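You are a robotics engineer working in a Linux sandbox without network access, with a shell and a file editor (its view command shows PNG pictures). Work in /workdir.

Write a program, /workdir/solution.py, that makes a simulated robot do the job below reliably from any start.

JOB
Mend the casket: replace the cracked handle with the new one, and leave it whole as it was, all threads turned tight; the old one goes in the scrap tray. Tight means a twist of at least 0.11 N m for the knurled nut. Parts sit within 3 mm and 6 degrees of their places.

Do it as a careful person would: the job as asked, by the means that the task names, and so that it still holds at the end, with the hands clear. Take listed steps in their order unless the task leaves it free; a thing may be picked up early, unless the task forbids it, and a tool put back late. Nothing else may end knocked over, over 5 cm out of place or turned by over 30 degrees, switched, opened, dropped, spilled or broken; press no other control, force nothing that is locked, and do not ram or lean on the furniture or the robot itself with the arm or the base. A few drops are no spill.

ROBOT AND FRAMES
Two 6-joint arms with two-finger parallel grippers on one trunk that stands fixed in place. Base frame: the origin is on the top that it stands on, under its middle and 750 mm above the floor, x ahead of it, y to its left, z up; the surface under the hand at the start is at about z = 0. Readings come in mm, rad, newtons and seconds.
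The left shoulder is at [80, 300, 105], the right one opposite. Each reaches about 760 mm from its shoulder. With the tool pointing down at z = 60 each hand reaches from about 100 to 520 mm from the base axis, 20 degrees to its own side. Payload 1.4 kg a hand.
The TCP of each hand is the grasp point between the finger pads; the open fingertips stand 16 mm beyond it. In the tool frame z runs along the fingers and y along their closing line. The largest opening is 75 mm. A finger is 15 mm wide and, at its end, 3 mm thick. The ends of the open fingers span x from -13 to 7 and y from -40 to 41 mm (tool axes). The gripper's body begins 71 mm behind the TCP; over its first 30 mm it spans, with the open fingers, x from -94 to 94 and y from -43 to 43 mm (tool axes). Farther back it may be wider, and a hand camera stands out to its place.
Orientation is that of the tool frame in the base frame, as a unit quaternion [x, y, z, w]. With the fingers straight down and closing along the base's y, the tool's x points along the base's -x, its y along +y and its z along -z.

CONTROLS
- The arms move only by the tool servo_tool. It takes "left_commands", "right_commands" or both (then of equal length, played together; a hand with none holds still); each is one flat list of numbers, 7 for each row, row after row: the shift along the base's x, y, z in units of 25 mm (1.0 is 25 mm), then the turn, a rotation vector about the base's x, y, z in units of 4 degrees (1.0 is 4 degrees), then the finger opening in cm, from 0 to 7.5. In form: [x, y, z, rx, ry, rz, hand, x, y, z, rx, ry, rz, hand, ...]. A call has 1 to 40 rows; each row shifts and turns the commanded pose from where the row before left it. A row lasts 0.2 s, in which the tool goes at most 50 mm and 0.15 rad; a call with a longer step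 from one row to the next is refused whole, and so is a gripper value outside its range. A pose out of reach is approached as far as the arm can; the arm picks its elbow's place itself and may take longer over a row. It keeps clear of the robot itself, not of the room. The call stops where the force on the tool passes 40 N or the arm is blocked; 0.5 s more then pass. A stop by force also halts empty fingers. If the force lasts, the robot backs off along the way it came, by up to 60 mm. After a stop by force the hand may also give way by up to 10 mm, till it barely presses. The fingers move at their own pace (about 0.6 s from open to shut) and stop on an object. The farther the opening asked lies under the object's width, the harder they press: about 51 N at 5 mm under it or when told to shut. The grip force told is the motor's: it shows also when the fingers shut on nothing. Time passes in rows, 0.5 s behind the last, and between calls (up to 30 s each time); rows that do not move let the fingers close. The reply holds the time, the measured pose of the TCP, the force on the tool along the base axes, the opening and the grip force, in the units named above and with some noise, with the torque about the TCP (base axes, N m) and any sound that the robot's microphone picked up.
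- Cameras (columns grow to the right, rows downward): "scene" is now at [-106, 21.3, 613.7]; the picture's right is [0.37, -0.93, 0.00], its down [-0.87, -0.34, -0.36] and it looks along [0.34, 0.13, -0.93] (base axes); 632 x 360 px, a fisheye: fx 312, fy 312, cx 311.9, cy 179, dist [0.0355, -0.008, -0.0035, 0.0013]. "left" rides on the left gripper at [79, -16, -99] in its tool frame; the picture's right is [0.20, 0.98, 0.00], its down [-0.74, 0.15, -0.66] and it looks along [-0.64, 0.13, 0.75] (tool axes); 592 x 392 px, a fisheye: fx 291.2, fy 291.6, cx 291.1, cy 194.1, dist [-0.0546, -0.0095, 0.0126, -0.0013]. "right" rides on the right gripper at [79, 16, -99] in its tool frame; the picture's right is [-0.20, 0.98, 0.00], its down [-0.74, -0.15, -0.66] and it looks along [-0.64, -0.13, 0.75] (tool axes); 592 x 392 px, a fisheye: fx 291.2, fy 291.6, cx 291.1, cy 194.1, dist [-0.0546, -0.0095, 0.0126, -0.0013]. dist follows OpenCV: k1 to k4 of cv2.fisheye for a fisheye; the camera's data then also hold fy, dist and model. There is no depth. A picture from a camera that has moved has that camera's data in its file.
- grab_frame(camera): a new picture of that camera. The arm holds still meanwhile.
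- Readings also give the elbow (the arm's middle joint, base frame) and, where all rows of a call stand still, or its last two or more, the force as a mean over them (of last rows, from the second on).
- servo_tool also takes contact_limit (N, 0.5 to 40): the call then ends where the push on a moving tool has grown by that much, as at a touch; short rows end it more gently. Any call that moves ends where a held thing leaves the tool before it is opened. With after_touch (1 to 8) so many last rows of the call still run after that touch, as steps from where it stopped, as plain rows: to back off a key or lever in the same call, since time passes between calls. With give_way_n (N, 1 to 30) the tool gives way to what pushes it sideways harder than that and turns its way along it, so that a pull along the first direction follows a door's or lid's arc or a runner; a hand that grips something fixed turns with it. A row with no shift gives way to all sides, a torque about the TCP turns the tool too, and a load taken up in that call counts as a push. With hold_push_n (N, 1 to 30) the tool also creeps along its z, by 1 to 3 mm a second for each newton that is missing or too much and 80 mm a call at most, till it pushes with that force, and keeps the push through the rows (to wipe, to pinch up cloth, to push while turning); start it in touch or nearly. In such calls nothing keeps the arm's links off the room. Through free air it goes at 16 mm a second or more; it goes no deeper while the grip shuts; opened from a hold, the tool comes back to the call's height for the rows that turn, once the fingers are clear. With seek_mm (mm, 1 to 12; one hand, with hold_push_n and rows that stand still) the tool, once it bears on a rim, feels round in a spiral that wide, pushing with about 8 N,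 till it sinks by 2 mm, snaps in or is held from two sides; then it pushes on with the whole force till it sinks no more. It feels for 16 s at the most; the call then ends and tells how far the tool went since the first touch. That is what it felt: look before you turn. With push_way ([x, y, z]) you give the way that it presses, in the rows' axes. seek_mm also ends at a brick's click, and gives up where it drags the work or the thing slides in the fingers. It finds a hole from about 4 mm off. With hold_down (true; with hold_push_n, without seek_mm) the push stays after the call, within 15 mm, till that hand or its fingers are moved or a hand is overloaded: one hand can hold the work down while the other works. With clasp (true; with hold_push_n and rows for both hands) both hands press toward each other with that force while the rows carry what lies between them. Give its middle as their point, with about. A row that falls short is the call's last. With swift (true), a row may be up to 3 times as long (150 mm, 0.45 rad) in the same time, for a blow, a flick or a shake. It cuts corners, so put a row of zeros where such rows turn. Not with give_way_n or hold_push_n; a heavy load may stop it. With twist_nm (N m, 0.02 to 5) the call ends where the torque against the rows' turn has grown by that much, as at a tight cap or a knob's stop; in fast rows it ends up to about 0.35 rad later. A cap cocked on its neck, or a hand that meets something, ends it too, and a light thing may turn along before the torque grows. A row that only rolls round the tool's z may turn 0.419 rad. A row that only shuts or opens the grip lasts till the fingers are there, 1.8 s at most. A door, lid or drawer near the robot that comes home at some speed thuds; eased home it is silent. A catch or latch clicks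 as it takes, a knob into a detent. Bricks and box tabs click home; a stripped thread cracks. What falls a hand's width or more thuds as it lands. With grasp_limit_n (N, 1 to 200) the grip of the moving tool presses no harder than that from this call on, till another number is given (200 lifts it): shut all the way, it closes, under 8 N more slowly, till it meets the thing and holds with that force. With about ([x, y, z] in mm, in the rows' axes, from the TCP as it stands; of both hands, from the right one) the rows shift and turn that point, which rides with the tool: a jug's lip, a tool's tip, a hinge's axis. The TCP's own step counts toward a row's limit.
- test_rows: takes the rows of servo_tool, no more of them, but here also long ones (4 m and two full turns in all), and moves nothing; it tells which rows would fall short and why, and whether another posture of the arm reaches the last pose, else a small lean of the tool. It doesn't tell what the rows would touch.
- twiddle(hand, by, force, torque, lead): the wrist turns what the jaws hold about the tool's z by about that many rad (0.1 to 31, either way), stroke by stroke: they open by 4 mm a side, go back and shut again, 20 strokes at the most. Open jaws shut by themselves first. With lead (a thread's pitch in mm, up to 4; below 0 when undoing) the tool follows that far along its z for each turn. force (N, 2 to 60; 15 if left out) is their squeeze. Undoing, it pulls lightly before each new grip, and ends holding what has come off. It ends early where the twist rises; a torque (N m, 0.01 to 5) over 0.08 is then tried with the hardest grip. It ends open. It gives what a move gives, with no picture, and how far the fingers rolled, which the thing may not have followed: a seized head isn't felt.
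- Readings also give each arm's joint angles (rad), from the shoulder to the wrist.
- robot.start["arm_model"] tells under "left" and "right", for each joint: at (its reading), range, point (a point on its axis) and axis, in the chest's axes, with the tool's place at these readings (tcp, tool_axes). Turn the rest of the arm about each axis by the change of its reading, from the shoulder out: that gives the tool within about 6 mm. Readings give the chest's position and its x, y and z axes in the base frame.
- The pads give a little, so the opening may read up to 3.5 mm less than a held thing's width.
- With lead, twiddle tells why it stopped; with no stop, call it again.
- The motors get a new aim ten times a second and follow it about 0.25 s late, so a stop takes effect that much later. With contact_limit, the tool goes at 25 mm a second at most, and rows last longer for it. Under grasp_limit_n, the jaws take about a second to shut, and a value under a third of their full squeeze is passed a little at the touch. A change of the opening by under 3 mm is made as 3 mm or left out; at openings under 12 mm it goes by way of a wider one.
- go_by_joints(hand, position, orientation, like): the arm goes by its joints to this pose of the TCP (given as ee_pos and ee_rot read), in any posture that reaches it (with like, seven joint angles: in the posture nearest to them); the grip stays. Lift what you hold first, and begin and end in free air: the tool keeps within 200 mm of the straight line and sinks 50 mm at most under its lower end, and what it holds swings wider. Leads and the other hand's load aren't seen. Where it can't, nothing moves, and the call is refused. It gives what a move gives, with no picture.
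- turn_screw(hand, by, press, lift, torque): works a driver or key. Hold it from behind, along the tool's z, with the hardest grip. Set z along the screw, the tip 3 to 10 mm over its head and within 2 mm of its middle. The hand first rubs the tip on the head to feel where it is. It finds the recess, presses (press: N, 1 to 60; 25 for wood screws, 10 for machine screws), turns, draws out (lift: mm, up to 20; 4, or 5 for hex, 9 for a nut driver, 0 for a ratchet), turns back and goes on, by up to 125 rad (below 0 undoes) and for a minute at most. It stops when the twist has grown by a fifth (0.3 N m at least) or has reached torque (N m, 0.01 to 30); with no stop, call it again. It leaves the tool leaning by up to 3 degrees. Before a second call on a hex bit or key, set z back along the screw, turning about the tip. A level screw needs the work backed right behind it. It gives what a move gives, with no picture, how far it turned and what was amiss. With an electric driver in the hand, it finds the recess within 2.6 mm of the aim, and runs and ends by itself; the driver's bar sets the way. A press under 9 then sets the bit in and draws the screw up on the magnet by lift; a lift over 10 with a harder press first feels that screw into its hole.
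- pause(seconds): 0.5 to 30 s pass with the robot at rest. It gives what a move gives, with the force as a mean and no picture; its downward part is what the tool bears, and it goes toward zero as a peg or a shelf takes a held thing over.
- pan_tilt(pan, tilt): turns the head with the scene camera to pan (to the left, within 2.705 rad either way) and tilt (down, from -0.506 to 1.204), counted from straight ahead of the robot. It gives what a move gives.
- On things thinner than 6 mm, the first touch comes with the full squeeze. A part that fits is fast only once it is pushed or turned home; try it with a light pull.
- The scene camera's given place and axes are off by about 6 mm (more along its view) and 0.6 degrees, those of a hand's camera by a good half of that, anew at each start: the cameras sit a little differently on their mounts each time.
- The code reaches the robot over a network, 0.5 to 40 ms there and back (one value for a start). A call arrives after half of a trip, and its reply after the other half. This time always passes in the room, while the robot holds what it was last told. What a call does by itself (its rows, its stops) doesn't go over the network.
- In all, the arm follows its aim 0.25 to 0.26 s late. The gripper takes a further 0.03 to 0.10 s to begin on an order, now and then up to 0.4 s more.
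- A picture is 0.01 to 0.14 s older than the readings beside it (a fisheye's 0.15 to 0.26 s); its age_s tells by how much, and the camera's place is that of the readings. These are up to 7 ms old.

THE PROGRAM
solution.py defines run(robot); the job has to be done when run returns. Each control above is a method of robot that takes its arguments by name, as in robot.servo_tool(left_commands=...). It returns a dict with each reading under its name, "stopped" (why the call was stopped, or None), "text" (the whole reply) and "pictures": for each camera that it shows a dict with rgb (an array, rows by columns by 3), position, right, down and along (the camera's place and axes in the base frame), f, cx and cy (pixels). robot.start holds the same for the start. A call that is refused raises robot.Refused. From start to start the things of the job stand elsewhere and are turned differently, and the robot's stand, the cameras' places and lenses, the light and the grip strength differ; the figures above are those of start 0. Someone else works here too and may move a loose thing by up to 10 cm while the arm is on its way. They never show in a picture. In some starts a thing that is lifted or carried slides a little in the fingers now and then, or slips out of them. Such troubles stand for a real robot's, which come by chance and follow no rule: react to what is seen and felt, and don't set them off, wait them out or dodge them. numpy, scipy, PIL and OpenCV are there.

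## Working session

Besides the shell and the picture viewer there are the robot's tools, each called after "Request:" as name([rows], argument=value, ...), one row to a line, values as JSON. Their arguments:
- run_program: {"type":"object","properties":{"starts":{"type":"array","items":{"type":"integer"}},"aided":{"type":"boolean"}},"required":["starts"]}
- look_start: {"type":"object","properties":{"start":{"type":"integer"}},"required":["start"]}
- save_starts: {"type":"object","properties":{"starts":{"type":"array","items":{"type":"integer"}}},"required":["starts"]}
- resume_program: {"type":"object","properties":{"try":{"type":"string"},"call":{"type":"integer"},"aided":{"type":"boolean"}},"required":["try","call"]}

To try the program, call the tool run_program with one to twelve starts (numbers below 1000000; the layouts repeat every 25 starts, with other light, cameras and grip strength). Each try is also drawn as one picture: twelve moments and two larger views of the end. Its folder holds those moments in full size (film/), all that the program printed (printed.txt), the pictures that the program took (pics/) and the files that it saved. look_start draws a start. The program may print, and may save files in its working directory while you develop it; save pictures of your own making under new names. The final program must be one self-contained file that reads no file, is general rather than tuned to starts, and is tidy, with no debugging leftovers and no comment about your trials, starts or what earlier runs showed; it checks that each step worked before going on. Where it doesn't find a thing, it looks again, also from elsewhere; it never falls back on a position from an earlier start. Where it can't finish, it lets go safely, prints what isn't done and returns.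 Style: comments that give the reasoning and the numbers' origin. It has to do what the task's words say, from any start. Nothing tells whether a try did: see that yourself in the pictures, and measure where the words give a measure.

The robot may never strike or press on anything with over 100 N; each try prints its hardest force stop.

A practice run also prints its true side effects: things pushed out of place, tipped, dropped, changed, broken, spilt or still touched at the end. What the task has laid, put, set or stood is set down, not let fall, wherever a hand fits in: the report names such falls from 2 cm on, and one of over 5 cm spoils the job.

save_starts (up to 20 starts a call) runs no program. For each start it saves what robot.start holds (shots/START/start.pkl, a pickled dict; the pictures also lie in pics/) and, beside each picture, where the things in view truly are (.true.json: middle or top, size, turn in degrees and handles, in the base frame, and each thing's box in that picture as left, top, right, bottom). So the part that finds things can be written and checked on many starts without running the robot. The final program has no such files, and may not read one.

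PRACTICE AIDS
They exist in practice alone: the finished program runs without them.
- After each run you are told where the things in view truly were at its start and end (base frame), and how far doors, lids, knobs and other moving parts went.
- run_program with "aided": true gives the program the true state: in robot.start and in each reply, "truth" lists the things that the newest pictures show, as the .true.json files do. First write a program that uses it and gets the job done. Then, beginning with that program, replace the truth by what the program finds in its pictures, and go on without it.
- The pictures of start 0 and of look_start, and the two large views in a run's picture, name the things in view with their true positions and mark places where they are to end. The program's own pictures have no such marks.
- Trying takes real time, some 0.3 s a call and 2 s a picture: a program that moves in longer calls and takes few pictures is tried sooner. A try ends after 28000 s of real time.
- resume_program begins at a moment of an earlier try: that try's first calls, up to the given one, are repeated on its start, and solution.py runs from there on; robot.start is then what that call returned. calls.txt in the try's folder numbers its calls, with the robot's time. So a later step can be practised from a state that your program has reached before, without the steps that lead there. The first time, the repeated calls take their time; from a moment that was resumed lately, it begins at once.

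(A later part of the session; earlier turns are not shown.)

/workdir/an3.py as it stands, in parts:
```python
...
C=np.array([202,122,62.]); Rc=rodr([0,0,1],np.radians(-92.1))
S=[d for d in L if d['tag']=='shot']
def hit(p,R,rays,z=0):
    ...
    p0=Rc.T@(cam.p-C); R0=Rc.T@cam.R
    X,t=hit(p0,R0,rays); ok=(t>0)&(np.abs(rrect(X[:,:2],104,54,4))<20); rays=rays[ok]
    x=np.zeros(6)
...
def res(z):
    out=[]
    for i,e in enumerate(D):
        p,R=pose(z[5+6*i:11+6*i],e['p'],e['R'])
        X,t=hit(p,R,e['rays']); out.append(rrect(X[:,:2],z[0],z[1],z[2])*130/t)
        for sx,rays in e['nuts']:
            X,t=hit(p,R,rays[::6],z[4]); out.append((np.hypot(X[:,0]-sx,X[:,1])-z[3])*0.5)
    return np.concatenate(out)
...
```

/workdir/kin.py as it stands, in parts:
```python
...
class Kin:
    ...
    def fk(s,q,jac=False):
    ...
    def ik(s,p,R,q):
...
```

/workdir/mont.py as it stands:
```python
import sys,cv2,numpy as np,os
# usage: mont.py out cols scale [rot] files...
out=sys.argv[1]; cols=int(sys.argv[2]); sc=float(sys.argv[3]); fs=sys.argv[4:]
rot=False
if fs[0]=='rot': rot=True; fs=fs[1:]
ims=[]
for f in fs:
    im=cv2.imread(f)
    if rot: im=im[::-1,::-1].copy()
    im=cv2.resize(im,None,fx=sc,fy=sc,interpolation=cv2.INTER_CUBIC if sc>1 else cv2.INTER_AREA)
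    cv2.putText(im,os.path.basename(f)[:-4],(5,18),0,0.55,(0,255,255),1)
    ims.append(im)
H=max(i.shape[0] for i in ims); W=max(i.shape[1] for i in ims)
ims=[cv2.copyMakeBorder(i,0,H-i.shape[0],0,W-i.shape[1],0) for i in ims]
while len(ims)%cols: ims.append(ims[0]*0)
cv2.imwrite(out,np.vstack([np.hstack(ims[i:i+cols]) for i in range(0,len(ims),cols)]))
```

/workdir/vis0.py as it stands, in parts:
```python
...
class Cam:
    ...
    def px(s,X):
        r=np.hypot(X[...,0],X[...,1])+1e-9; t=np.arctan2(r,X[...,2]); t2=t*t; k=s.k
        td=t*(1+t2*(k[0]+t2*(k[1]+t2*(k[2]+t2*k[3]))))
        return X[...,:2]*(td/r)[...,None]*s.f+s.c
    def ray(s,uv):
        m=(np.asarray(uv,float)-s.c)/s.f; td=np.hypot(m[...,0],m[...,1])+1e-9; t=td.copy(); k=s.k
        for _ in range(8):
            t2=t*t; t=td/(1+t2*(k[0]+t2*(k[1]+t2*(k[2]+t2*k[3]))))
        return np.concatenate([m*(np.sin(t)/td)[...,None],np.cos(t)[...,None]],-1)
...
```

```bash
cd /workdir; sed -i "s/^S=\[d for d in L if d\['tag'\]=='shot'\]/S=[{**L[i-1],**d} for i,d in enumerate(L) if d['tag']=='shot']/; s/104,54,4/104,52,7/g; s/rrect(X\[:,:2\],z\[0\],z\[1\],z\[2\])/rrect(X[:,:2],104,z[1],z[2])/; s/X\[:,0\]-sx,/X[:,0]-sx*z[0]\/104,/" an3.py; python3 an3.py | tail -28; cat > an4.py <<'EOF'
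import pickle
from vis0 import *
np.set_printoptions(precision=2,suppress=True,linewidth=200)
L=pickle.load(open('runs/004_start0/log.pkl','rb')); K=Kin(L[0],'left')
D=pickle.load(open('cal0.pkl','rb'))
for d,p,R in D[:3]:
    cam=Cam(d['pictures']['left']); Rm=Rot.from_quat(d['left_ee_rot']).as_matrix(); pm=np.array(d['left_ee_pos'])
    print(Rm.T@(cam.p-pm), (Rm.T@cam.R).ravel())
cam=Cam(D[0][0]['pictures']['left']); d=D[0][0]; Rm=Rot.from_quat(d['left_ee_rot']).as_matrix(); pm=np.array(d['left_ee_pos'])
tc=Rm.T@(cam.p-pm); Rc=Rm.T@cam.R
def res(x,pr=True):
    o=[]
    for d,p,R in D:
        cam=Cam(d['pictures']['left']); Rm=cam.R@Rc.T; pm=cam.p-Rm@tc
        q,_=K.ik(pm,Rm,np.array(d['left_joint angles'])[J])
        d['q']=q
        p1,R1=K.fk(q+x[:6]/1000)
        pc=p1+R1@(tc+x[6:9]); Rcam=R1@Rot.from_rotvec(x[9:12]/1000).as_matrix()@Rc
        o.append(np.r_[pc-p,Rot.from_matrix(Rcam@R.T).as_rotvec()*150])
    if not pr: return np.array(o)
    return np.r_[np.ravel(o),x[:6]/60,x[6:9]/6,x[9:12]/10]
x=least_squares(res,np.zeros(12),loss='soft_l1').x
print(x); 
for (d,p,R),r in zip(D,res(x,False)):
    Rt=R@(Rot.from_rotvec(x[9:12]/1000).as_matrix()@Rc).T; pt=p-Rt@(tc+x[6:9])
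    q,_=K.ik(pt,Rt,d['q'])
    print(r,np.round((q-d['q'])*1000),d['q'])
EOF
python3 an4.py
```

```text
460 [ 4.69 -4.43  2.17  2.38 -4.93  3.57] 0.23212919661850456 1
[104.25  51.97   6.93  11.95  24.8 ] 0.07356942096910964
[224.7 148.2 144.6] [ 0.62 -0.05  1.8   1.39  1.56  0.62] dp [-4.3  -4.4   2.26] drot [-2.15 -0.37  1.43]
[217.3 148.2 144.9] [ 0.64 -0.08  1.82  1.39  1.56  0.64] dp [-5.61 -4.72  2.23] drot [-2.21 -0.38  1.23]
[219.4 146.9 144.1] [ 0.64 -0.06  1.81  1.4   1.56  0.64] dp [-5.11 -4.84  2.17] drot [-2.18 -0.38  1.27]
[217.7 149.4 138.5] [ 0.64 -0.07  1.84  1.38  1.57  0.64] dp [-5.13 -4.9   1.94] drot [-2.16 -0.41  1.3 ]
[203.3 166.9 140.1] [ 0.55 -0.23  1.97  1.4   1.57  1.05] dp [ 1.24 -4.23  7.23] drot [-2.08  0.77  1.16]
[203.4 165.9 141.5] [ 0.52 -0.31  2.02  1.43  1.57  1.55] dp [22.35 -7.69  9.48] drot [-1.84  6.07  1.32]
[196.  173.1 137.7] [ 0.54 -0.25  2.    1.41  1.57  1.08] dp [ 2.56 -3.24  7.13] drot [-2.11  0.73  1.64]
[195.8 173.7 137.8] [ 0.61 -0.18  1.94  1.4   1.57  0.62] dp [-4.26 -4.63  2.23] drot [-2.04 -0.37  1.62]
[195.3 173.9 139.2] [ 0.7  -0.15  1.92  1.4   1.56  0.19] dp [-7.3  -3.65  0.04] drot [-2.11 -0.34  1.6 ]
[196.8 173.5 138.7] [ 0.8  -0.15  1.91  1.39  1.56 -0.23] dp [-9.68 -2.54 -1.66] drot [-1.99 -0.05  1.67]
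[202.4 167.  139.9] [ 0.89 -0.16  1.92  1.39  1.57 -0.67] dp [-10.86  -0.11  -2.44] drot [-1.99  0.14  1.69]
[203.2 166.  141.4] [ 0.95 -0.24  1.97  1.4   1.57 -1.13] dp [-11.37   2.07  -2.44] drot [-1.86 -0.05  1.69]
[195.1 173.  138.2] [ 0.9  -0.2   1.95  1.4   1.57 -0.69] dp [-10.76  -0.4   -2.41] drot [-1.87  0.15  1.22]
[195.  172.1 137.6] [ 0.81 -0.15  1.92  1.39  1.57 -0.25] dp [-9.53 -2.3  -1.34] drot [-2.01  0.15  1.2 ]
[196.3 172.  138.2] [ 0.71 -0.15  1.91  1.39  1.57  0.17] dp [-8.   -3.76 -0.19] drot [-2.14 -0.3   1.13]
[202.5 167.2 140.1] [ 0.62 -0.16  1.91  1.39  1.57  0.6 ] dp [-5.36 -4.59  2.17] drot [-2.13 -0.42  1.09]
[202.3 167.  140.4] [ 0.62 -0.16  1.92  1.39  1.57  0.6 ] dp [-5.25 -4.47  2.41] drot [-2.16 -0.36  1.16]
[201.9 167.4 140.2] [ 0.62 -0.16  1.92  1.39  1.57  0.6 ] dp [-5.22 -4.67  2.03] drot [-2.08 -0.44  1.12]
[201.7 167.3 140.5] [ 0.62 -0.17  1.92  1.39  1.57  0.61] dp [-5.15 -4.73  2.49] drot [-2.08 -0.36  1.2 ]
[201.9 167.6 140.4] [ 0.62 -0.17  1.92  1.39  1.57  0.61] dp [-5.46 -4.69  2.23] drot [-2.1  -0.47  1.18]
[201.6 167.6 140.5] [ 0.62 -0.17  1.92  1.39  1.57  0.61] dp [-5.21 -4.51  2.4 ] drot [-2.13 -0.42  1.23]
[237.3 104.4 138.6] [0.72 0.09 1.67 1.38 1.57 0.71] dp [-4.   -4.59  2.25] drot [-1.91 -0.17  1.47]
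[237.   55.6 134.8] [0.83 0.22 1.54 1.38 1.57 0.83] dp [-3.9  -4.12  1.99] drot [-1.88  0.08  1.49]
[200.8  40.1 131.1] [0.95 0.19 1.59 1.37 1.57 0.94] dp [-3.14 -5.72  2.93] drot [-1.51  0.69  1.56]
[180.8 114.7 138.6] [ 0.84 -0.1   1.86  1.37  1.57  0.85] dp [-5.23 -6.39  3.45] drot [-1.77  0.27  1.33]
[254.  198.7 136.5] [ 0.4  -0.04  1.82  1.37  1.57  0.41] dp [-4.73 -4.06  1.94] drot [-2.03 -0.89  1.31]
[ 79.37 -16.32 -98.66] [ 0.2  -0.74 -0.64  0.98  0.15  0.13  0.   -0.66  0.75]
[ 79.23 -16.23 -98.81] [ 0.2  -0.74 -0.64  0.98  0.15  0.13  0.   -0.66  0.75]
[ 79.29 -16.52 -98.96] [ 0.2  -0.74 -0.64  0.98  0.15  0.13  0.   -0.66  0.75]
[  5.07 -30.84   8.45  -4.44 -26.2   28.8   -0.44  -2.37   2.25  -1.73   0.79   0.05]
[-0.48 -0.61  0.7   0.35  0.24 -0.27] [  1. -33.  13.  -9. -27.  27.] [ 0.62 -0.05  1.8   1.39  1.56  0.62]
[ 0.91 -0.17  0.65  0.48  0.37  0.25] [  7. -36.  14. -10. -27.  29.] [ 0.64 -0.08  1.82  1.39  1.56  0.64]
[ 0.42 -0.05  0.79  0.42  0.34  0.17] [  6. -34.  14. -10. -27.  29.] [ 0.64 -0.06  1.81  1.4   1.56  0.65]
[ 0.53 -0.07  0.91  0.4   0.37  0.14] [  6. -34.  14. -10. -27.  29.] [ 0.64 -0.06  1.83  1.39  1.57  0.64]
[-3.28  0.04 -3.69  0.16 -3.03  0.48] [ -6.  -9. -15.  14. -38.  15.] [ 0.55 -0.23  1.97  1.4   1.56  1.05]
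[-22.72   5.68  -4.85  -0.38 -17.02   0.33] [-41. 110. -92.  58. -77. -21.] [ 0.52 -0.31  2.02  1.43  1.56  1.55]
[-4.38 -0.89 -3.87  0.34 -3.04 -0.69] [-15. -11. -13.  14. -38.  14.] [ 0.54 -0.25  1.99  1.41  1.56  1.08]
[-0.14 -0.42 -0.48  0.15  0.07 -0.66] [  1. -33.   8.  -3. -27.  29.] [ 0.61 -0.18  1.94  1.4   1.57  0.62]
[ 0.13 -0.72  0.09  0.26  0.39 -0.65] [  1. -35.  11.  -6. -26.  29.] [ 0.7  -0.15  1.91  1.4   1.57  0.2 ]
[ 0.31  0.18  0.28 -0.13  0.02 -0.82] [  4. -31.  10.  -5. -25.  33.] [ 0.8  -0.15  1.91  1.39  1.57 -0.23]
[ 0.43  0.71  0.   -0.23 -0.04 -0.9 ] [  6. -28.   7.  -5. -25.  36.] [ 0.89 -0.16  1.92  1.39  1.57 -0.67]
[ 1.37  1.57 -0.73 -0.72  0.84 -0.96] [ 15. -26.   5.  -6. -18.  45.] [ 0.95 -0.24  1.97  1.4   1.57 -1.12]
[ 0.36  1.27 -0.3  -0.53  0.    0.36] [ 12. -27.   6.  -3. -24.  33.] [ 0.9  -0.19  1.95  1.4   1.57 -0.68]
[ 0.07  0.2  -0.13 -0.07 -0.39  0.42] [  7. -29.   8.  -3. -28.  28.] [ 0.82 -0.15  1.92  1.39  1.57 -0.25]
[ 0.67 -0.51  0.28  0.32  0.35  0.58] [  7. -35.  12.  -6. -26.  27.] [ 0.71 -0.14  1.91  1.39  1.57  0.17]
[ 0.71 -0.42 -0.2   0.29  0.35  0.65] [  7. -34.   9.  -5. -26.  26.] [ 0.62 -0.16  1.91  1.39  1.57  0.6 ]
[ 0.62 -0.54 -0.42  0.38  0.19  0.45] [  6. -34.   9.  -4. -28.  26.] [ 0.62 -0.16  1.91  1.39  1.57  0.6 ]
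[ 0.61 -0.34 -0.05  0.16  0.4   0.57] [  7. -34.   9.  -5. -26.  27.] [ 0.62 -0.16  1.91  1.39  1.57  0.61]
[ 0.57 -0.27 -0.49  0.17  0.19  0.36] [  6. -33.   8.  -3. -26.  28.] [ 0.62 -0.16  1.92  1.39  1.57  0.61]
[ 0.88 -0.32 -0.24  0.21  0.46  0.41] [  7. -35.   9.  -5. -26.  28.] [ 0.62 -0.16  1.92  1.39  1.57  0.61]
[ 0.64 -0.5  -0.41  0.29  0.35  0.27] [  6. -35.   9.  -4. -26.  27.] [ 0.62 -0.17  1.92  1.39  1.57  0.61]
[-0.76 -0.09  2.29 -0.32  0.22 -0.34] [  3. -30.  16. -12. -24.  29.] [0.72 0.1  1.67 1.38 1.57 0.72]
[-0.81 -0.12  4.13 -0.4   0.2  -0.4 ] [  3. -31.  24. -19. -23.  29.] [0.83 0.23 1.54 1.38 1.57 0.83]
[-1.34  2.1   3.35 -1.28 -0.8  -0.51] [  5. -18.   8.  -7. -26.  32.] [0.95 0.2  1.59 1.37 1.57 0.94]
[ 0.84  2.55  0.21 -0.72 -0.22  0.02] [ 15. -23.   3.  -2. -24.  39.] [ 0.84 -0.09  1.86  1.37  1.57  0.85]
[ 0.28 -2.27  0.02  0.37  0.37  0.1 ] [ -3. -37.  13.  -6. -28.  20.] [ 0.4  -0.04  1.82  1.37  1.57  0.41]
```

```bash
cd /workdir; cat > an5.py <<'EOF'
import pickle
from vis0 import *
ims=[]
for s,h in [(1,'left'),(2,'left'),(3,'left'),(3,'right')]:
    d=pickle.load(open(f'shots/{s}/start.pkl','rb'))
    im=d['pictures'][h]['rgb'][120:392,60:520,::-1]
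    im=(255*(im/255.)**0.55).astype(np.uint8)
    ims.append(cv2.resize(im,None,fx=2,fy=2,interpolation=cv2.INTER_CUBIC))
cv2.imwrite('pics/a.png',np.vstack([np.hstack(ims[:2]),np.hstack(ims[2:4])]))
# median of both hands' pictures
for h in ('left','right'):
    A=np.array([pickle.load(open(f'shots/{s}/start.pkl','rb'))['pictures'][h]['rgb'] for s in range(25)])
    cv2.imwrite(f'pics/mean_{h}.png',(255*(A.mean(0)/255)**0.6)[...,::-1].astype(np.uint8))
EOF
python3 an5.py; python3 mont.py pics/b.png 2 1.5 pics/mean_left.png pics/mean_right.png
```

```text
(no output)
```

View /workdir/pics/a.png

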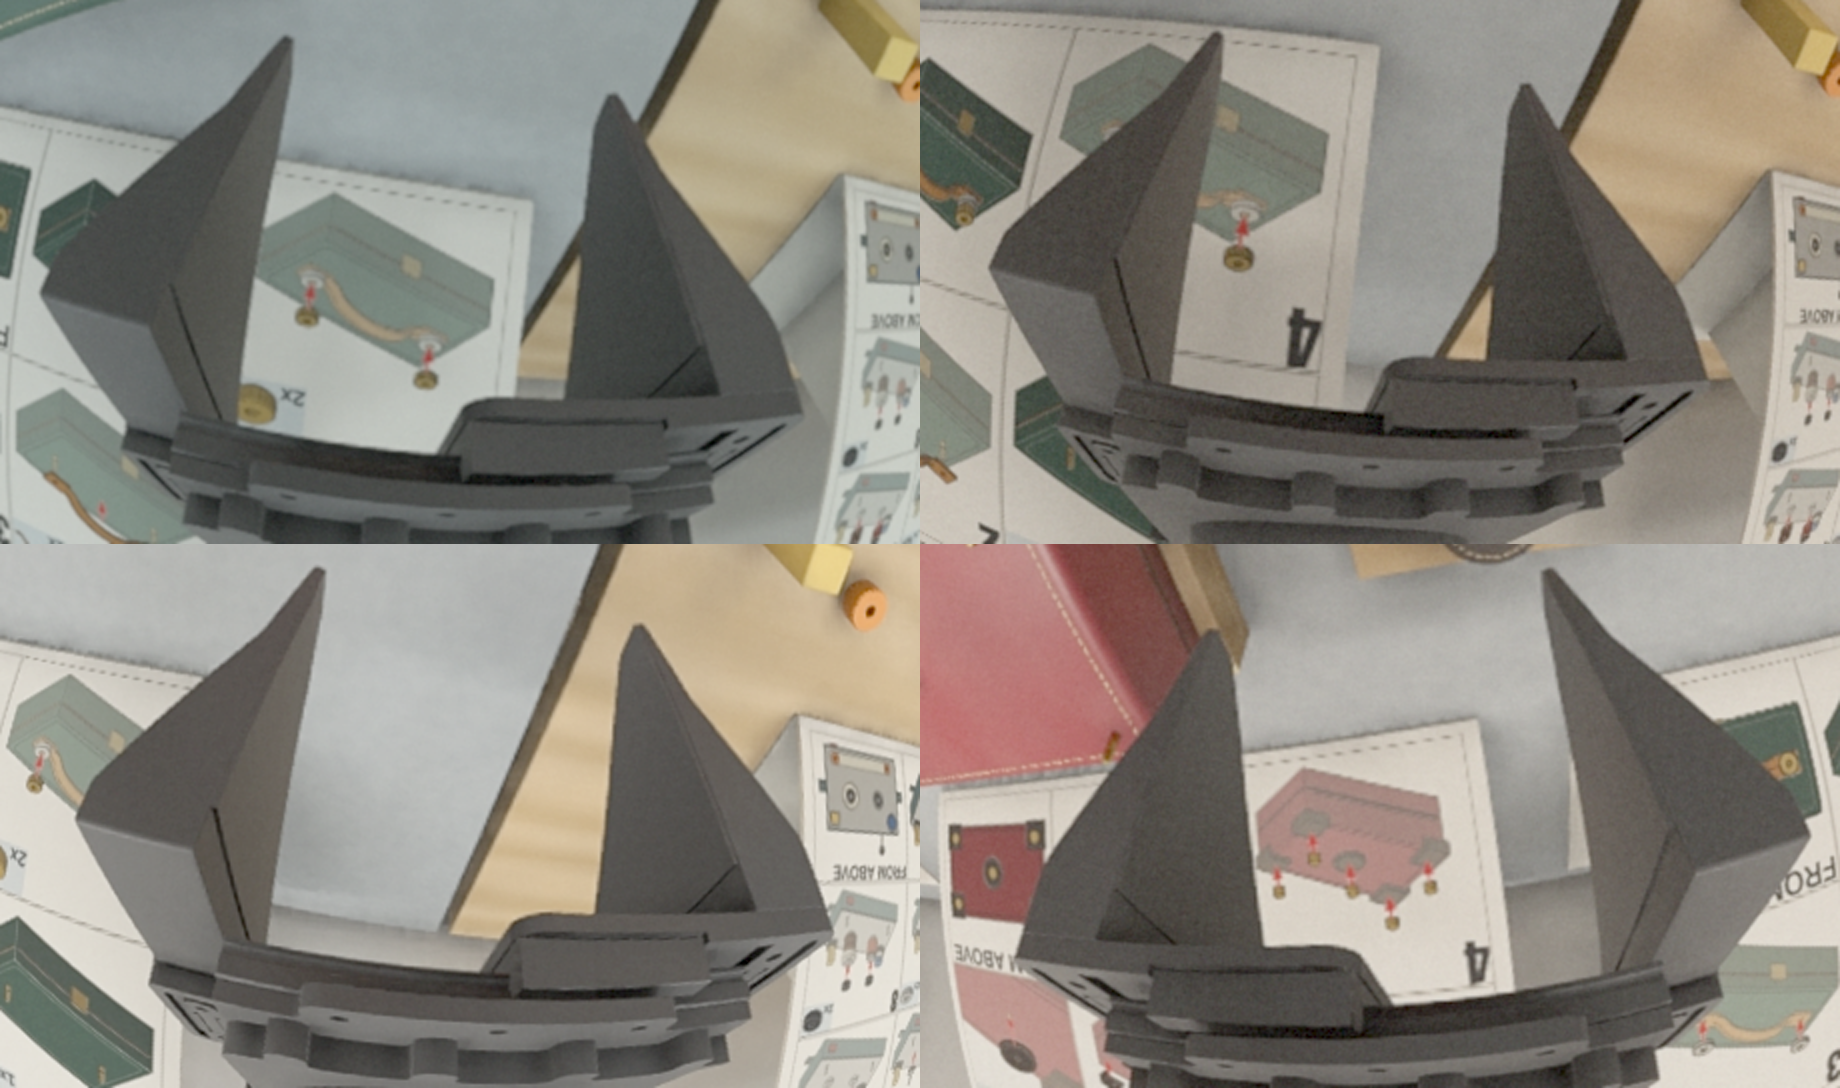

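```bash
cd /workdir; cat > an6.py <<'EOF'
import pickle
from vis0 import *
from scipy.sparse import lil_matrix
np.set_printoptions(precision=2,suppress=True,linewidth=200)
def load(d,h,pic=None):
    cam=Cam(pic or d['pictures'][h]); Rm=Rot.from_quat(d[h+'_ee_rot']).as_matrix(); pm=np.array(d[h+'_ee_pos'])
    cam.tc=Rm.T@(cam.p-pm); cam.Rc=Rm.T@cam.R; cam.m=np.array([1,1 if h=='left' else -1,1]); cam.w=d[h+'_gripper_width']
    cam.g=cv2.GaussianBlur(cam.rgb.astype(np.float32).mean(2),(0,0),0.7)
    return cam
cams=[]
for s in range(25):
    d=pickle.load(open(f'shots/{s}/start.pkl','rb'))
    for h in ('left','right'): cams.append(load(d,h))
for k in (0,1):
    TC=np.mean([c.tc for c in cams[k::2]],0); RC=Rot.from_matrix([c.Rc for c in cams[k::2]]).mean().as_matrix()
    print(TC,np.std([c.tc for c in cams[k::2]],0),np.round(RC,4).tolist(), np.round(Rot.from_matrix(RC).as_quat(),5).tolist())
    for c in cams[k::2]: c.tc,c.Rc=TC,RC
uv=np.array([(272,940),(325,575),(318,567),(262,635),(95,785),(78,818),(160,960), (830,925),(797,830),(692,712),(643,625),(632,627),(620,655),(597,910)])
uv=np.c_[uv[:,0]/2+60,(uv[:,1]-544)/2+120]
c=cams[6]; rays=c.ray(uv)@c.Rc.T
dist=np.array([125,142,142,115,70,68,65, 75,80,120,150,150,148,130])
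V=c.tc+rays*dist[:,None]; print(V)
SEG=[(0,1),(1,2),(2,3),(3,4),(4,5),(5,6),(7,8),(8,9),(9,10),(10,11),(11,12),(12,13)]
NS=[24,1,8,16,3,10,8,12,10,1,3,16]
A=np.concatenate([[a]*n for (a,b),n in zip(SEG,NS)]); B=np.concatenate([[b]*n for (a,b),n in zip(SEG,NS)])
T=np.concatenate([(np.arange(n)+1)/(n+1) for n in NS])[:,None]
def proj(c,V,x):
    R=Rot.from_rotvec(x[3:6]/150).as_matrix()@c.Rc; t=c.tc+x[:3]
    P=(V[A]*(1-T)+V[B]*T)*c.m; Q=P+(V[B]-V[A])*c.m*0.01
    u=c.px((P-t)@R); d=c.px((Q-t)@R)-u; d/=np.linalg.norm(d,axis=1)[:,None]
    return u,np.c_[-d[:,1],d[:,0]]*c.m[1]
def search(c,u,n,w):
    s=np.arange(-w,w+.01,0.5); P=(u[:,None]+s[None,:,None]*n[:,None]).astype(np.float32)
    v=cv2.remap(c.g,P[...,0],P[...,1],cv2.INTER_LINEAR)
    g=np.gradient(v,axis=1); sc=g*(v<140)
    i=np.clip(sc.argmax(1),1,len(s)-2); r=np.arange(len(u))
    a,b,cc=g[r,i-1],g[r,i],g[r,i+1]; o=np.clip(0.5*(a-cc)/np.minimum(a-2*b+cc,-1e-3),-1,1)
    return u+n*(s[i]+0.5*o)[:,None],(b>3)
X=np.zeros((50,7))
def fit1(c,x,ws):
    for w in ws:
        u,n=proj(c,V,x); E,ok=search(c,u,n,w)
        def res(x):
            u,n=proj(c,V,x); return np.r_[(((E-u)*n).sum(1)-x[6])*ok,x[:3]/3*.5,x[3:6]/0.5*.5,x[6]/0.3]
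        x=least_squares(res,x,loss='cauchy',f_scale=max(0.5,w/8)).x
    return x
for i,c in enumerate(cams): X[i]=fit1(c,X[i],(22,16,10,6,4))
for it in range(3):
    obs=[search(c,*proj(c,V,x),3) for c,x in zip(cams,X)]
    V0=V.copy()
    def res(z):
        V=z[:42].reshape(14,3); X=z[42:].reshape(50,7); o=[]
        for c,x,(E,ok) in zip(cams,X,obs):
            u,n=proj(c,V,x); r=(((E-u)*n).sum(1)-x[6])*ok
            o.append(np.r_[np.sign(r)*np.sqrt(np.log1p((r/0.4)**2))*1.5,x[:3]/2.5,x[3:6]/0.6,x[6]/0.3])
        o.append((V-V0).ravel()/10)
        o.append(np.array([V[0,1]+37.5,V[1,1]+37.5,V[11,1]-37.5,V[12,1]-37.5,V[13,1]-37.5])/0.1)
        return np.concatenate(o)
    z=np.r_[V.ravel(),X.ravel()]; m=len(A)+7; S=lil_matrix((len(res(z)),len(z))); S[:,:42]=1
    for i in range(50): S[i*m:(i+1)*m,42+7*i:49+7*i]=1
    z=least_squares(res,z,jac_sparsity=S,max_nfev=25,x_scale='jac',tr_options=dict(atol=1e-10,btol=1e-10)).x; V=z[:42].reshape(14,3); X=z[42:].reshape(50,7)
    for i,c in enumerate(cams): X[i]=fit1(c,X[i],(10,4))
    print(V); print(X.mean(0),X.std(0))
for c,x in zip(cams,X):
    u,n=proj(c,V,x); E,ok=search(c,u,n,3); r=((E-u)*n).sum(1)-x[6]; print(x,(ok&(abs(r)<0.7)).sum(),np.median(abs(r[ok])).round(2),end=' | ' if c.m[1]>0 else '\n')
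pickle.dump((V,X),open('fing.pkl','wb'))
EOF
time python3 an6.py
```

```text
[ 79.   -16.24 -98.96] [0.28 0.28 0.15] [[0.2027, -0.7382, -0.6435], [0.9792, 0.1531, 0.1329], [0.0004, -0.657, 0.7539]] [-0.27192, -0.22165, 0.59121, 0.72622]
[ 79.06  16.36 -99.53] [0.41 0.34 0.25] [[-0.2023, -0.7388, -0.6429], [0.9793, -0.1528, -0.1325], [-0.0003, -0.6564, 0.7544]] [-0.22142, -0.27159, 0.72621, 0.59146]
[[-35.71 -32.85 -52.15]
 [  6.15 -35.01  21.48]
 [  7.74 -37.02  22.1 ]
 [ 10.06 -41.8  -10.54]
 [ 27.28 -48.43 -64.48]
 [ 27.14 -48.78 -69.35]
 [ 20.11 -36.59 -80.44]
 [ 32.77  38.52 -76.85]
 [ 33.16  38.11 -62.29]
 [ 14.34  44.6  -18.23]
 [  9.71  45.01  19.14]
 [  8.21  42.53  19.51]
 [  2.43  40.15  14.45]
 [-25.62  35.44 -41.66]]
[[-85.33 -37.09 -92.17]
 [  0.03 -37.79  30.03]
 [ 11.05 -41.74 -10.48]
 [ 12.51 -42.54 -19.47]
 [ 16.79 -55.89 -60.43]
 [ 15.68 -56.57 -66.61]
 [-15.86 -54.29 -68.49]
 [ 10.75  56.26 -69.74]
 [ 11.14  55.57 -51.75]
 [  8.85  43.46 -15.51]
 [  4.74  40.67  24.17]
 [ 52.06  37.49  84.79]
 [  5.36  37.35  25.06]
 [ -4.57  37.56  15.2 ]]
[-0.22  0.63  0.51 -0.3  -0.43 -0.02 -0.91] [2.8  2.14 3.1  0.86 0.72 1.71 0.58]
[[-188.23  -37.52 -182.83]
 [  26.09  -37.33   36.02]
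 [  13.12  -39.38   -0.19]
 [  15.75  -42.25  -23.41]
 [  16.47  -56.93  -60.23]
 [  14.5   -58.13  -65.91]
 [ -19.19  -57.13  -66.68]
 [  10.56   55.15  -71.16]
 [  12.34   53.18  -52.66]
 [  12.33   39.07  -18.78]
 [  10.78   30.36   35.97]
 [  51.9    37.5    87.89]
 [ -12.53   37.45   19.59]
 [ -79.76   37.49   13.84]]
[ 0.07  1.23  0.43 -0.01 -0.35  0.7  -0.17] [2.87 2.89 3.13 1.28 0.59 2.5  0.66]
[[-140.92  -37.53 -189.59]
 [  15.58  -37.45   45.13]
 [  14.62  -39.47   -9.21]
 [  15.25  -41.55  -22.99]
 [  15.61  -56.63  -59.92]
 [  14.98  -56.99  -66.37]
 [ -20.26  -56.49  -66.75]
 [  13.35   52.74  -73.64]
 [  14.11   51.87  -54.23]
 [  14.44   37.83  -21.64]
 [  13.81   29.1    30.39]
 [  50.46   37.5    87.62]
 [   1.11   37.5    21.97]
 [ -81.96   37.5     9.62]]
[-0.18  1.41  0.23  0.18 -0.15  0.86 -0.35] [2.87 2.52 3.08 1.44 0.52 2.42 0.61]
[ 0.3  -2.1  -1.69 -0.03  0.4  -0.08 -0.03] 60 0.11 | [-0.35  1.83  1.31 -1.13  0.24  0.   -0.02] 52 0.11
[-3.42  6.95  2.99  2.4   0.16  4.26 -2.39] 62 0.36 | [ 0.03  3.47  1.68 -1.42 -0.49  0.08 -0.02] 61 0.12
[-0.47  1.42 -4.39 -1.13  0.    0.   -0.8 ] 63 0.14 | [-3.85  1.48  5.13  0.27  0.21  0.11  0.03] 47 0.12
[-5.02 -3.02 -0.83  0.04  0.01  0.08  0.  ] 66 0.09 | [-6.52 -1.18  6.01 -1.41 -1.81  0.15 -0.71] 55 0.17
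[-1.72  0.85  3.59  0.21 -1.   -0.36 -0.28] 63 0.11 | [-2.15 -0.21  1.1  -0.81 -0.64  0.06 -0.02] 60 0.11
[-3.67  0.03  3.79 -0.58 -0.22 -0.07 -0.08] 62 0.07 | [-1.22  3.3   0.21 -0.55 -0.52 -0.16  0.04] 48 0.14
[ 2.16  1.58 -0.58 -0.78  0.32 -0.11 -0.16] 57 0.13 | [ 0.68  3.08  0.02 -0.11 -0.59 -0.83 -0.28] 57 0.16
[ 2.33  3.47 -0.72 -0.04  0.15  0.17 -1.41] 54 0.17 | [-4.68  0.88  7.23 -0.31  0.27  0.1  -0.03] 61 0.13
[ 1.83  5.88  0.62  3.74 -1.42  6.74 -1.72] 49 0.26 | [ 2.27  2.75  1.78 -0.3  -0.3   0.35  0.08] 52 0.18
[ 3.34  2.69 -2.59  0.23 -0.86 -0.03 -1.06] 65 0.14 | [-2.1   1.88  1.61 -0.02 -0.37  0.12  0.05] 57 0.14
[-0.13  2.14 -2.88 -0.2  -0.05 -0.05 -1.15] 51 0.12 | [ 1.07 -0.22 -4.03 -0.34  0.16  0.16 -0.08] 55 0.1
[-1.86  8.58 -1.58  6.06  1.03 11.37 -1.97] 49 0.3 | [ 5.42  3.8  -3.9   0.08  0.06 -0.19  0.02] 52 0.12
[ 4.3   0.14 -4.99  0.03  0.5  -0.05 -0.57] 63 0.13 | [ 1.94  2.62 -3.24  0.74 -0.18 -0.02  0.1 ] 53 0.19
[ 0.71 -0.04  0.39 -0.82 -0.14  0.05 -0.36] 60 0.15 | [ 0.79  2.64 -0.56 -0.23 -1.33 -0.23 -0.07] 67 0.13
[-0.98 -0.81  1.31 -0.87 -0.1   0.11 -0.8 ] 55 0.15 | [ 2.57  0.07  1.07 -0.03 -0.32  0.48 -0.03] 57 0.11
[-3.39 -0.12 -0.59 -0.31  0.23  0.08 -0.15] 51 0.16 | [ 1.68  2.11  0.89  2.39 -0.04  6.14  0.64] 58 0.25
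[ 3.42 -3.51 -2.69  0.34 -0.27  0.27  0.02] 55 0.1 | [-5.85  0.59  2.56 -0.06  0.47  0.07 -0.12] 60 0.09
[ 1.79  0.52 -1.82 -0.19 -0.24 -0.24 -0.65] 56 0.15 | [ 0.63  0.75 -1.5  -0.08 -0.14  1.8  -0.03] 53 0.15
[ 0.44  0.48 -0.84 -0.11  0.02 -0.2  -0.13] 49 0.13 | [-1.42  2.51 -0.51  0.26  0.08 -0.03  0.04] 59 0.15
[ 1.35  9.75 -1.4   4.84 -0.07  8.52 -1.88] 52 0.3 | [ 2.62  0.15  1.64  0.8  -0.6   3.51  0.07] 55 0.18
[-2.29 -1.61  8.24 -0.81  0.12  0.06 -0.09] 68 0.13 | [ 4.2  -0.88 -0.74 -0.38 -0.17  0.14 -0.16] 41 0.29
[ 0.11 -0.17 -3.36  0.16  0.4  -1.53 -0.03] 58 0.15 | [-4.7   1.4   3.83  0.59 -0.25 -0.09  0.03] 54 0.09
[-4.18 -0.84  0.87 -0.19 -0.21 -0.01 -0.05] 57 0.11 | [-3.68  0.51  5.75 -0.32 -0.66 -0.2  -0.03] 54 0.14
[ 1.45  0.35  1.03 -0.92  0.11 -0.2  -0.51] 55 0.17 | [ 2.53  2.55  1.4  -1.69  0.14  0.05 -0.04] 52 0.09
[ 0.7   1.98 -3.44  0.67 -0.54 -0.04 -0.88] 57 0.15 | [ 3.77  0.08 -5.8   1.29  0.81  2.89  0.01] 57 0.17
real	0m47.994s
user	0m47.719s
sys	0m0.368s
```

```bash
cd /workdir; python3 - <<'EOF'
import re
s=open('an6.py').read()
s=s.replace("dist=np.array([125,142,142,115,70,68,65, 75,80,120,150,150,148,130])","dist=np.array([125,138,138,112,85,83,95, 100,104,120,148,148,148,140])")
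s=s.replace("o.append((V-V0).ravel()/10)","o.append((V-V0).ravel()/10); R=Rot.from_rotvec(X[6,3:6]/150).as_matrix()@cams[6].Rc; o.append((cams[6].px((V-cams[6].tc-X[6,:3])@R)-uv).ravel()/0.7)")
s=s.replace("for it in range(3):","for it in range(5):").replace("print(V); print(X.mean(0),X.std(0))","print(X.mean(0),X.std(0))")
s=s.replace("X=np.zeros((50,7))","""X=np.zeros((50,7))
V=V+np.array([-3.6,-1,3.5])""")
s=s.replace("for w in ws:\n","x=x.copy()\n    if ws[0]>20:\n        best=[]\n        gx=cv2.Sobel(c.g,-1,1,0); gy=cv2.Sobel(c.g,-1,0,1); gx=cv2.GaussianBlur(gx,(0,0),1.5); gy=cv2.GaussianBlur(gy,(0,0),1.5)\n        for t in np.mgrid[-8:8.1:2,-8:8.1:1,-8:8.1:2].reshape(3,-1).T:\n            u,n=proj(c,V,np.r_[t,0,0,0]); i=np.round(u).astype(int); best.append((np.clip(gx[i[:,1],i[:,0]]*n[:,0]+gy[i[:,1],i[:,0]]*n[:,1],-40,40).sum(),tuple(t)))\n        x[:3]=max(best)[1]; ws=(6,4,3)\n    for w in ws:\n")
s=s.replace("X[i]=fit1(c,X[i],(10,4))","X[i]=fit1(c,X[i],(4,3)) if it!=2 else fit1(c,0*X[i],(22,))")
s+="""
print(V)
ims=[]
for k in (0,3,6,16):
    c=cams[k]; im=cv2.resize((255*(c.rgb[...,::-1]/255.)**0.6).astype(np.uint8),None,fx=2,fy=2); u,n=proj(c,V,X[k])
    for p in u: cv2.circle(im,(int(p[0]*2+1),int(p[1]*2+1)),2,(0,0,255),-1)
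    ims.append(im[240:,120:1040])
cv2.imwrite('pics/a.png',np.vstack([np.hstack(ims[:2]),np.hstack(ims[2:4])]))
"""
open('an6.py','w').write(s)
EOF
time python3 an6.py | tail -50
```

```text
 [ 19.41  54.42 -51.3 ]
 [ 14.34  44.6  -18.23]
 [ 10.64  44.2   17.56]
 [  9.15  41.74  17.93]
 [  2.43  40.15  14.45]
 [-33.67  39.42 -37.25]]
[-1.79  0.47  1.9  -0.4   0.   -0.2   0.03] [3.11 2.66 3.45 0.52 0.59 0.56 0.17]
[-2.19  0.48  1.41 -0.4  -0.03 -0.2   0.03] [3.14 2.86 3.48 0.52 0.57 0.54 0.17]
[-2.52  0.47  1.03 -0.4  -0.09 -0.21  0.03] [3.15 2.89 3.47 0.53 0.55 0.59 0.18]
[-2.84  0.47  0.68 -0.39 -0.06 -0.21  0.02] [3.15 2.99 3.47 0.53 0.56 0.59 0.19]
[-3.1   0.46  0.45 -0.4  -0.11 -0.22  0.02] [3.15 3.   3.46 0.53 0.55 0.56 0.19]
[-2.63  0.69 -1.58  0.17  0.51  0.1   0.16] 98 0.11 | [-3.38 -0.82  1.64 -1.21  0.38 -0.07  0.21] 82 0.14
[-6.2   4.37  2.89 -1.06  0.14 -1.73 -0.3 ] 95 0.12 | [-2.88  1.06  2.   -1.55 -0.37  0.16  0.26] 90 0.13
[-3.32  4.49 -4.92 -0.83  0.39  0.05 -0.08] 99 0.11 | [-7.12 -1.27  6.03 -0.    0.05  0.1   0.21] 80 0.13
[-8.32 -0.39 -0.51  0.42 -0.22  0.04  0.27] 109 0.13 | [-10.03  -3.6    6.35  -0.72  -1.31   0.58  -0.09] 88 0.15
[-4.96  2.49  4.51 -0.23 -1.28 -1.73  0.04] 95 0.1 | [-5.31 -3.37  1.72 -1.16 -0.9  -0.2  -0.02] 95 0.09
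[-7.04  2.74  4.73 -0.53 -0.46 -0.23 -0.03] 96 0.12 | [-4.39  0.88  0.68 -0.87 -0.41  0.03  0.36] 76 0.15
[-0.87  4.51 -0.45 -0.69  0.67 -0.15 -0.08] 96 0.13 | [-2.08  0.76 -0.39  0.05 -0.02 -0.83  0.38] 82 0.12
[ 0.15  5.84 -1.03 -1.15  0.3  -0.08 -0.33] 88 0.16 | [-8.09 -1.98  8.28 -0.52  0.19  0.    0.1 ] 102 0.13
[-1.    2.23  0.38  0.2  -1.15 -0.25 -0.  ] 94 0.12 | [-0.51 -0.14  2.16 -0.82 -0.11  0.03  0.26] 83 0.14
[ 0.91  5.49 -2.9   0.11 -0.6  -0.16 -0.3 ] 100 0.13 | [-5.13 -1.28  2.02 -0.59 -0.38 -0.39  0.33] 91 0.12
[-2.82  5.1  -3.25 -0.25  0.18  0.02 -0.35] 85 0.11 | [-1.97 -2.92 -3.92 -0.4   0.03  0.3  -0.1 ] 89 0.17
[-5.16  0.83 -1.8   0.42  0.77 -0.09  0.12] 97 0.15 | [ 2.95  0.66 -4.1  -0.35  0.34 -1.02  0.14] 79 0.12
[ 1.87  3.3  -5.72  0.1   1.03  0.46 -0.  ] 101 0.13 | [-0.6  -1.23 -3.11 -0.17 -0.49 -1.24  0.06] 80 0.11
[-2.25  2.69  0.8  -0.87 -0.1  -0.   -0.17] 96 0.13 | [-1.88 -0.2  -0.44 -0.42 -1.29 -0.57  0.32] 103 0.14
[-3.84  1.82  1.39 -0.89  0.19  0.1  -0.13] 94 0.16 | [-0.23 -3.3   1.58 -0.26 -0.3  -0.22 -0.05] 88 0.1
[-6.68  2.37 -0.34 -0.57  0.15 -0.23  0.03] 89 0.13 | [-0.82 -6.12  1.18 -0.23 -0.1   0.21 -0.28] 84 0.11
[ 1.05 -0.51 -2.66  0.78 -0.31  0.89  0.36] 84 0.14 | [-9.28 -2.23  3.22 -0.25  0.22  0.1   0.07] 100 0.13
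[-1.    3.21 -1.89 -0.21  0.06 -0.38 -0.16] 94 0.13 | [-2.28 -2.89 -1.12 -0.65 -0.33  0.88 -0.08] 89 0.14
[-2.6   3.08 -0.56 -0.37  0.03 -0.41  0.01] 86 0.15 | [-4.49 -0.83 -0.48 -0.25  0.26 -0.84  0.13] 89 0.12
[-1.16  3.62 -1.95 -0.16 -0.41 -1.18 -0.12] 100 0.13 | [-0.04 -5.53  2.48 -0.64 -0.6   0.54 -0.18] 87 0.11
[-5.5   0.78  9.39 -0.93  0.11 -0.22  0.12] 106 0.12 | [ 1.64 -3.97 -0.74 -0.12  0.05 -0.41 -0.01] 77 0.17
[-2.88  2.73 -3.22  0.29  0.3  -1.43  0.02] 97 0.13 | [-7.95 -1.38  4.8   0.1  -0.82 -0.02  0.19] 86 0.1
[-7.44  1.62  1.68 -0.16 -0.78 -0.4   0.08] 93 0.15 | [-7.11 -1.83  6.75 -0.   -0.82  0.23  0.06] 78 0.15
[-1.39  3.38  1.26 -0.75  0.42  0.03 -0.15] 98 0.13 | [-0.25 -0.27  1.61 -2.01  0.44 -0.24  0.17] 94 0.11
[-1.99  4.12 -3.9   0.2  -0.31 -0.76 -0.06] 98 0.13 | [ 1.3  -5.67 -6.19  0.19  0.98 -0.23 -0.2 ] 89 0.14
[[-62.55 -37.53 -45.51]
 [-14.77 -37.27  40.4 ]
 [  3.67 -37.28  14.88]
 [  4.68 -41.73 -13.68]
 [  5.83 -58.11 -55.49]
 [  5.82 -58.   -62.91]
 [-47.96 -58.07 -62.84]
 [  4.73  61.34 -67.84]
 [  6.56  59.24 -50.41]
 [  5.39  45.6  -14.29]
 [  4.61  41.48  13.09]
 [  5.89  37.53  10.49]
 [ -5.54  37.49  10.35]
 [-41.23  37.54 -38.1 ]]
real	1m54.964s
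user	1m49.165s
sys	0m0.443s
```

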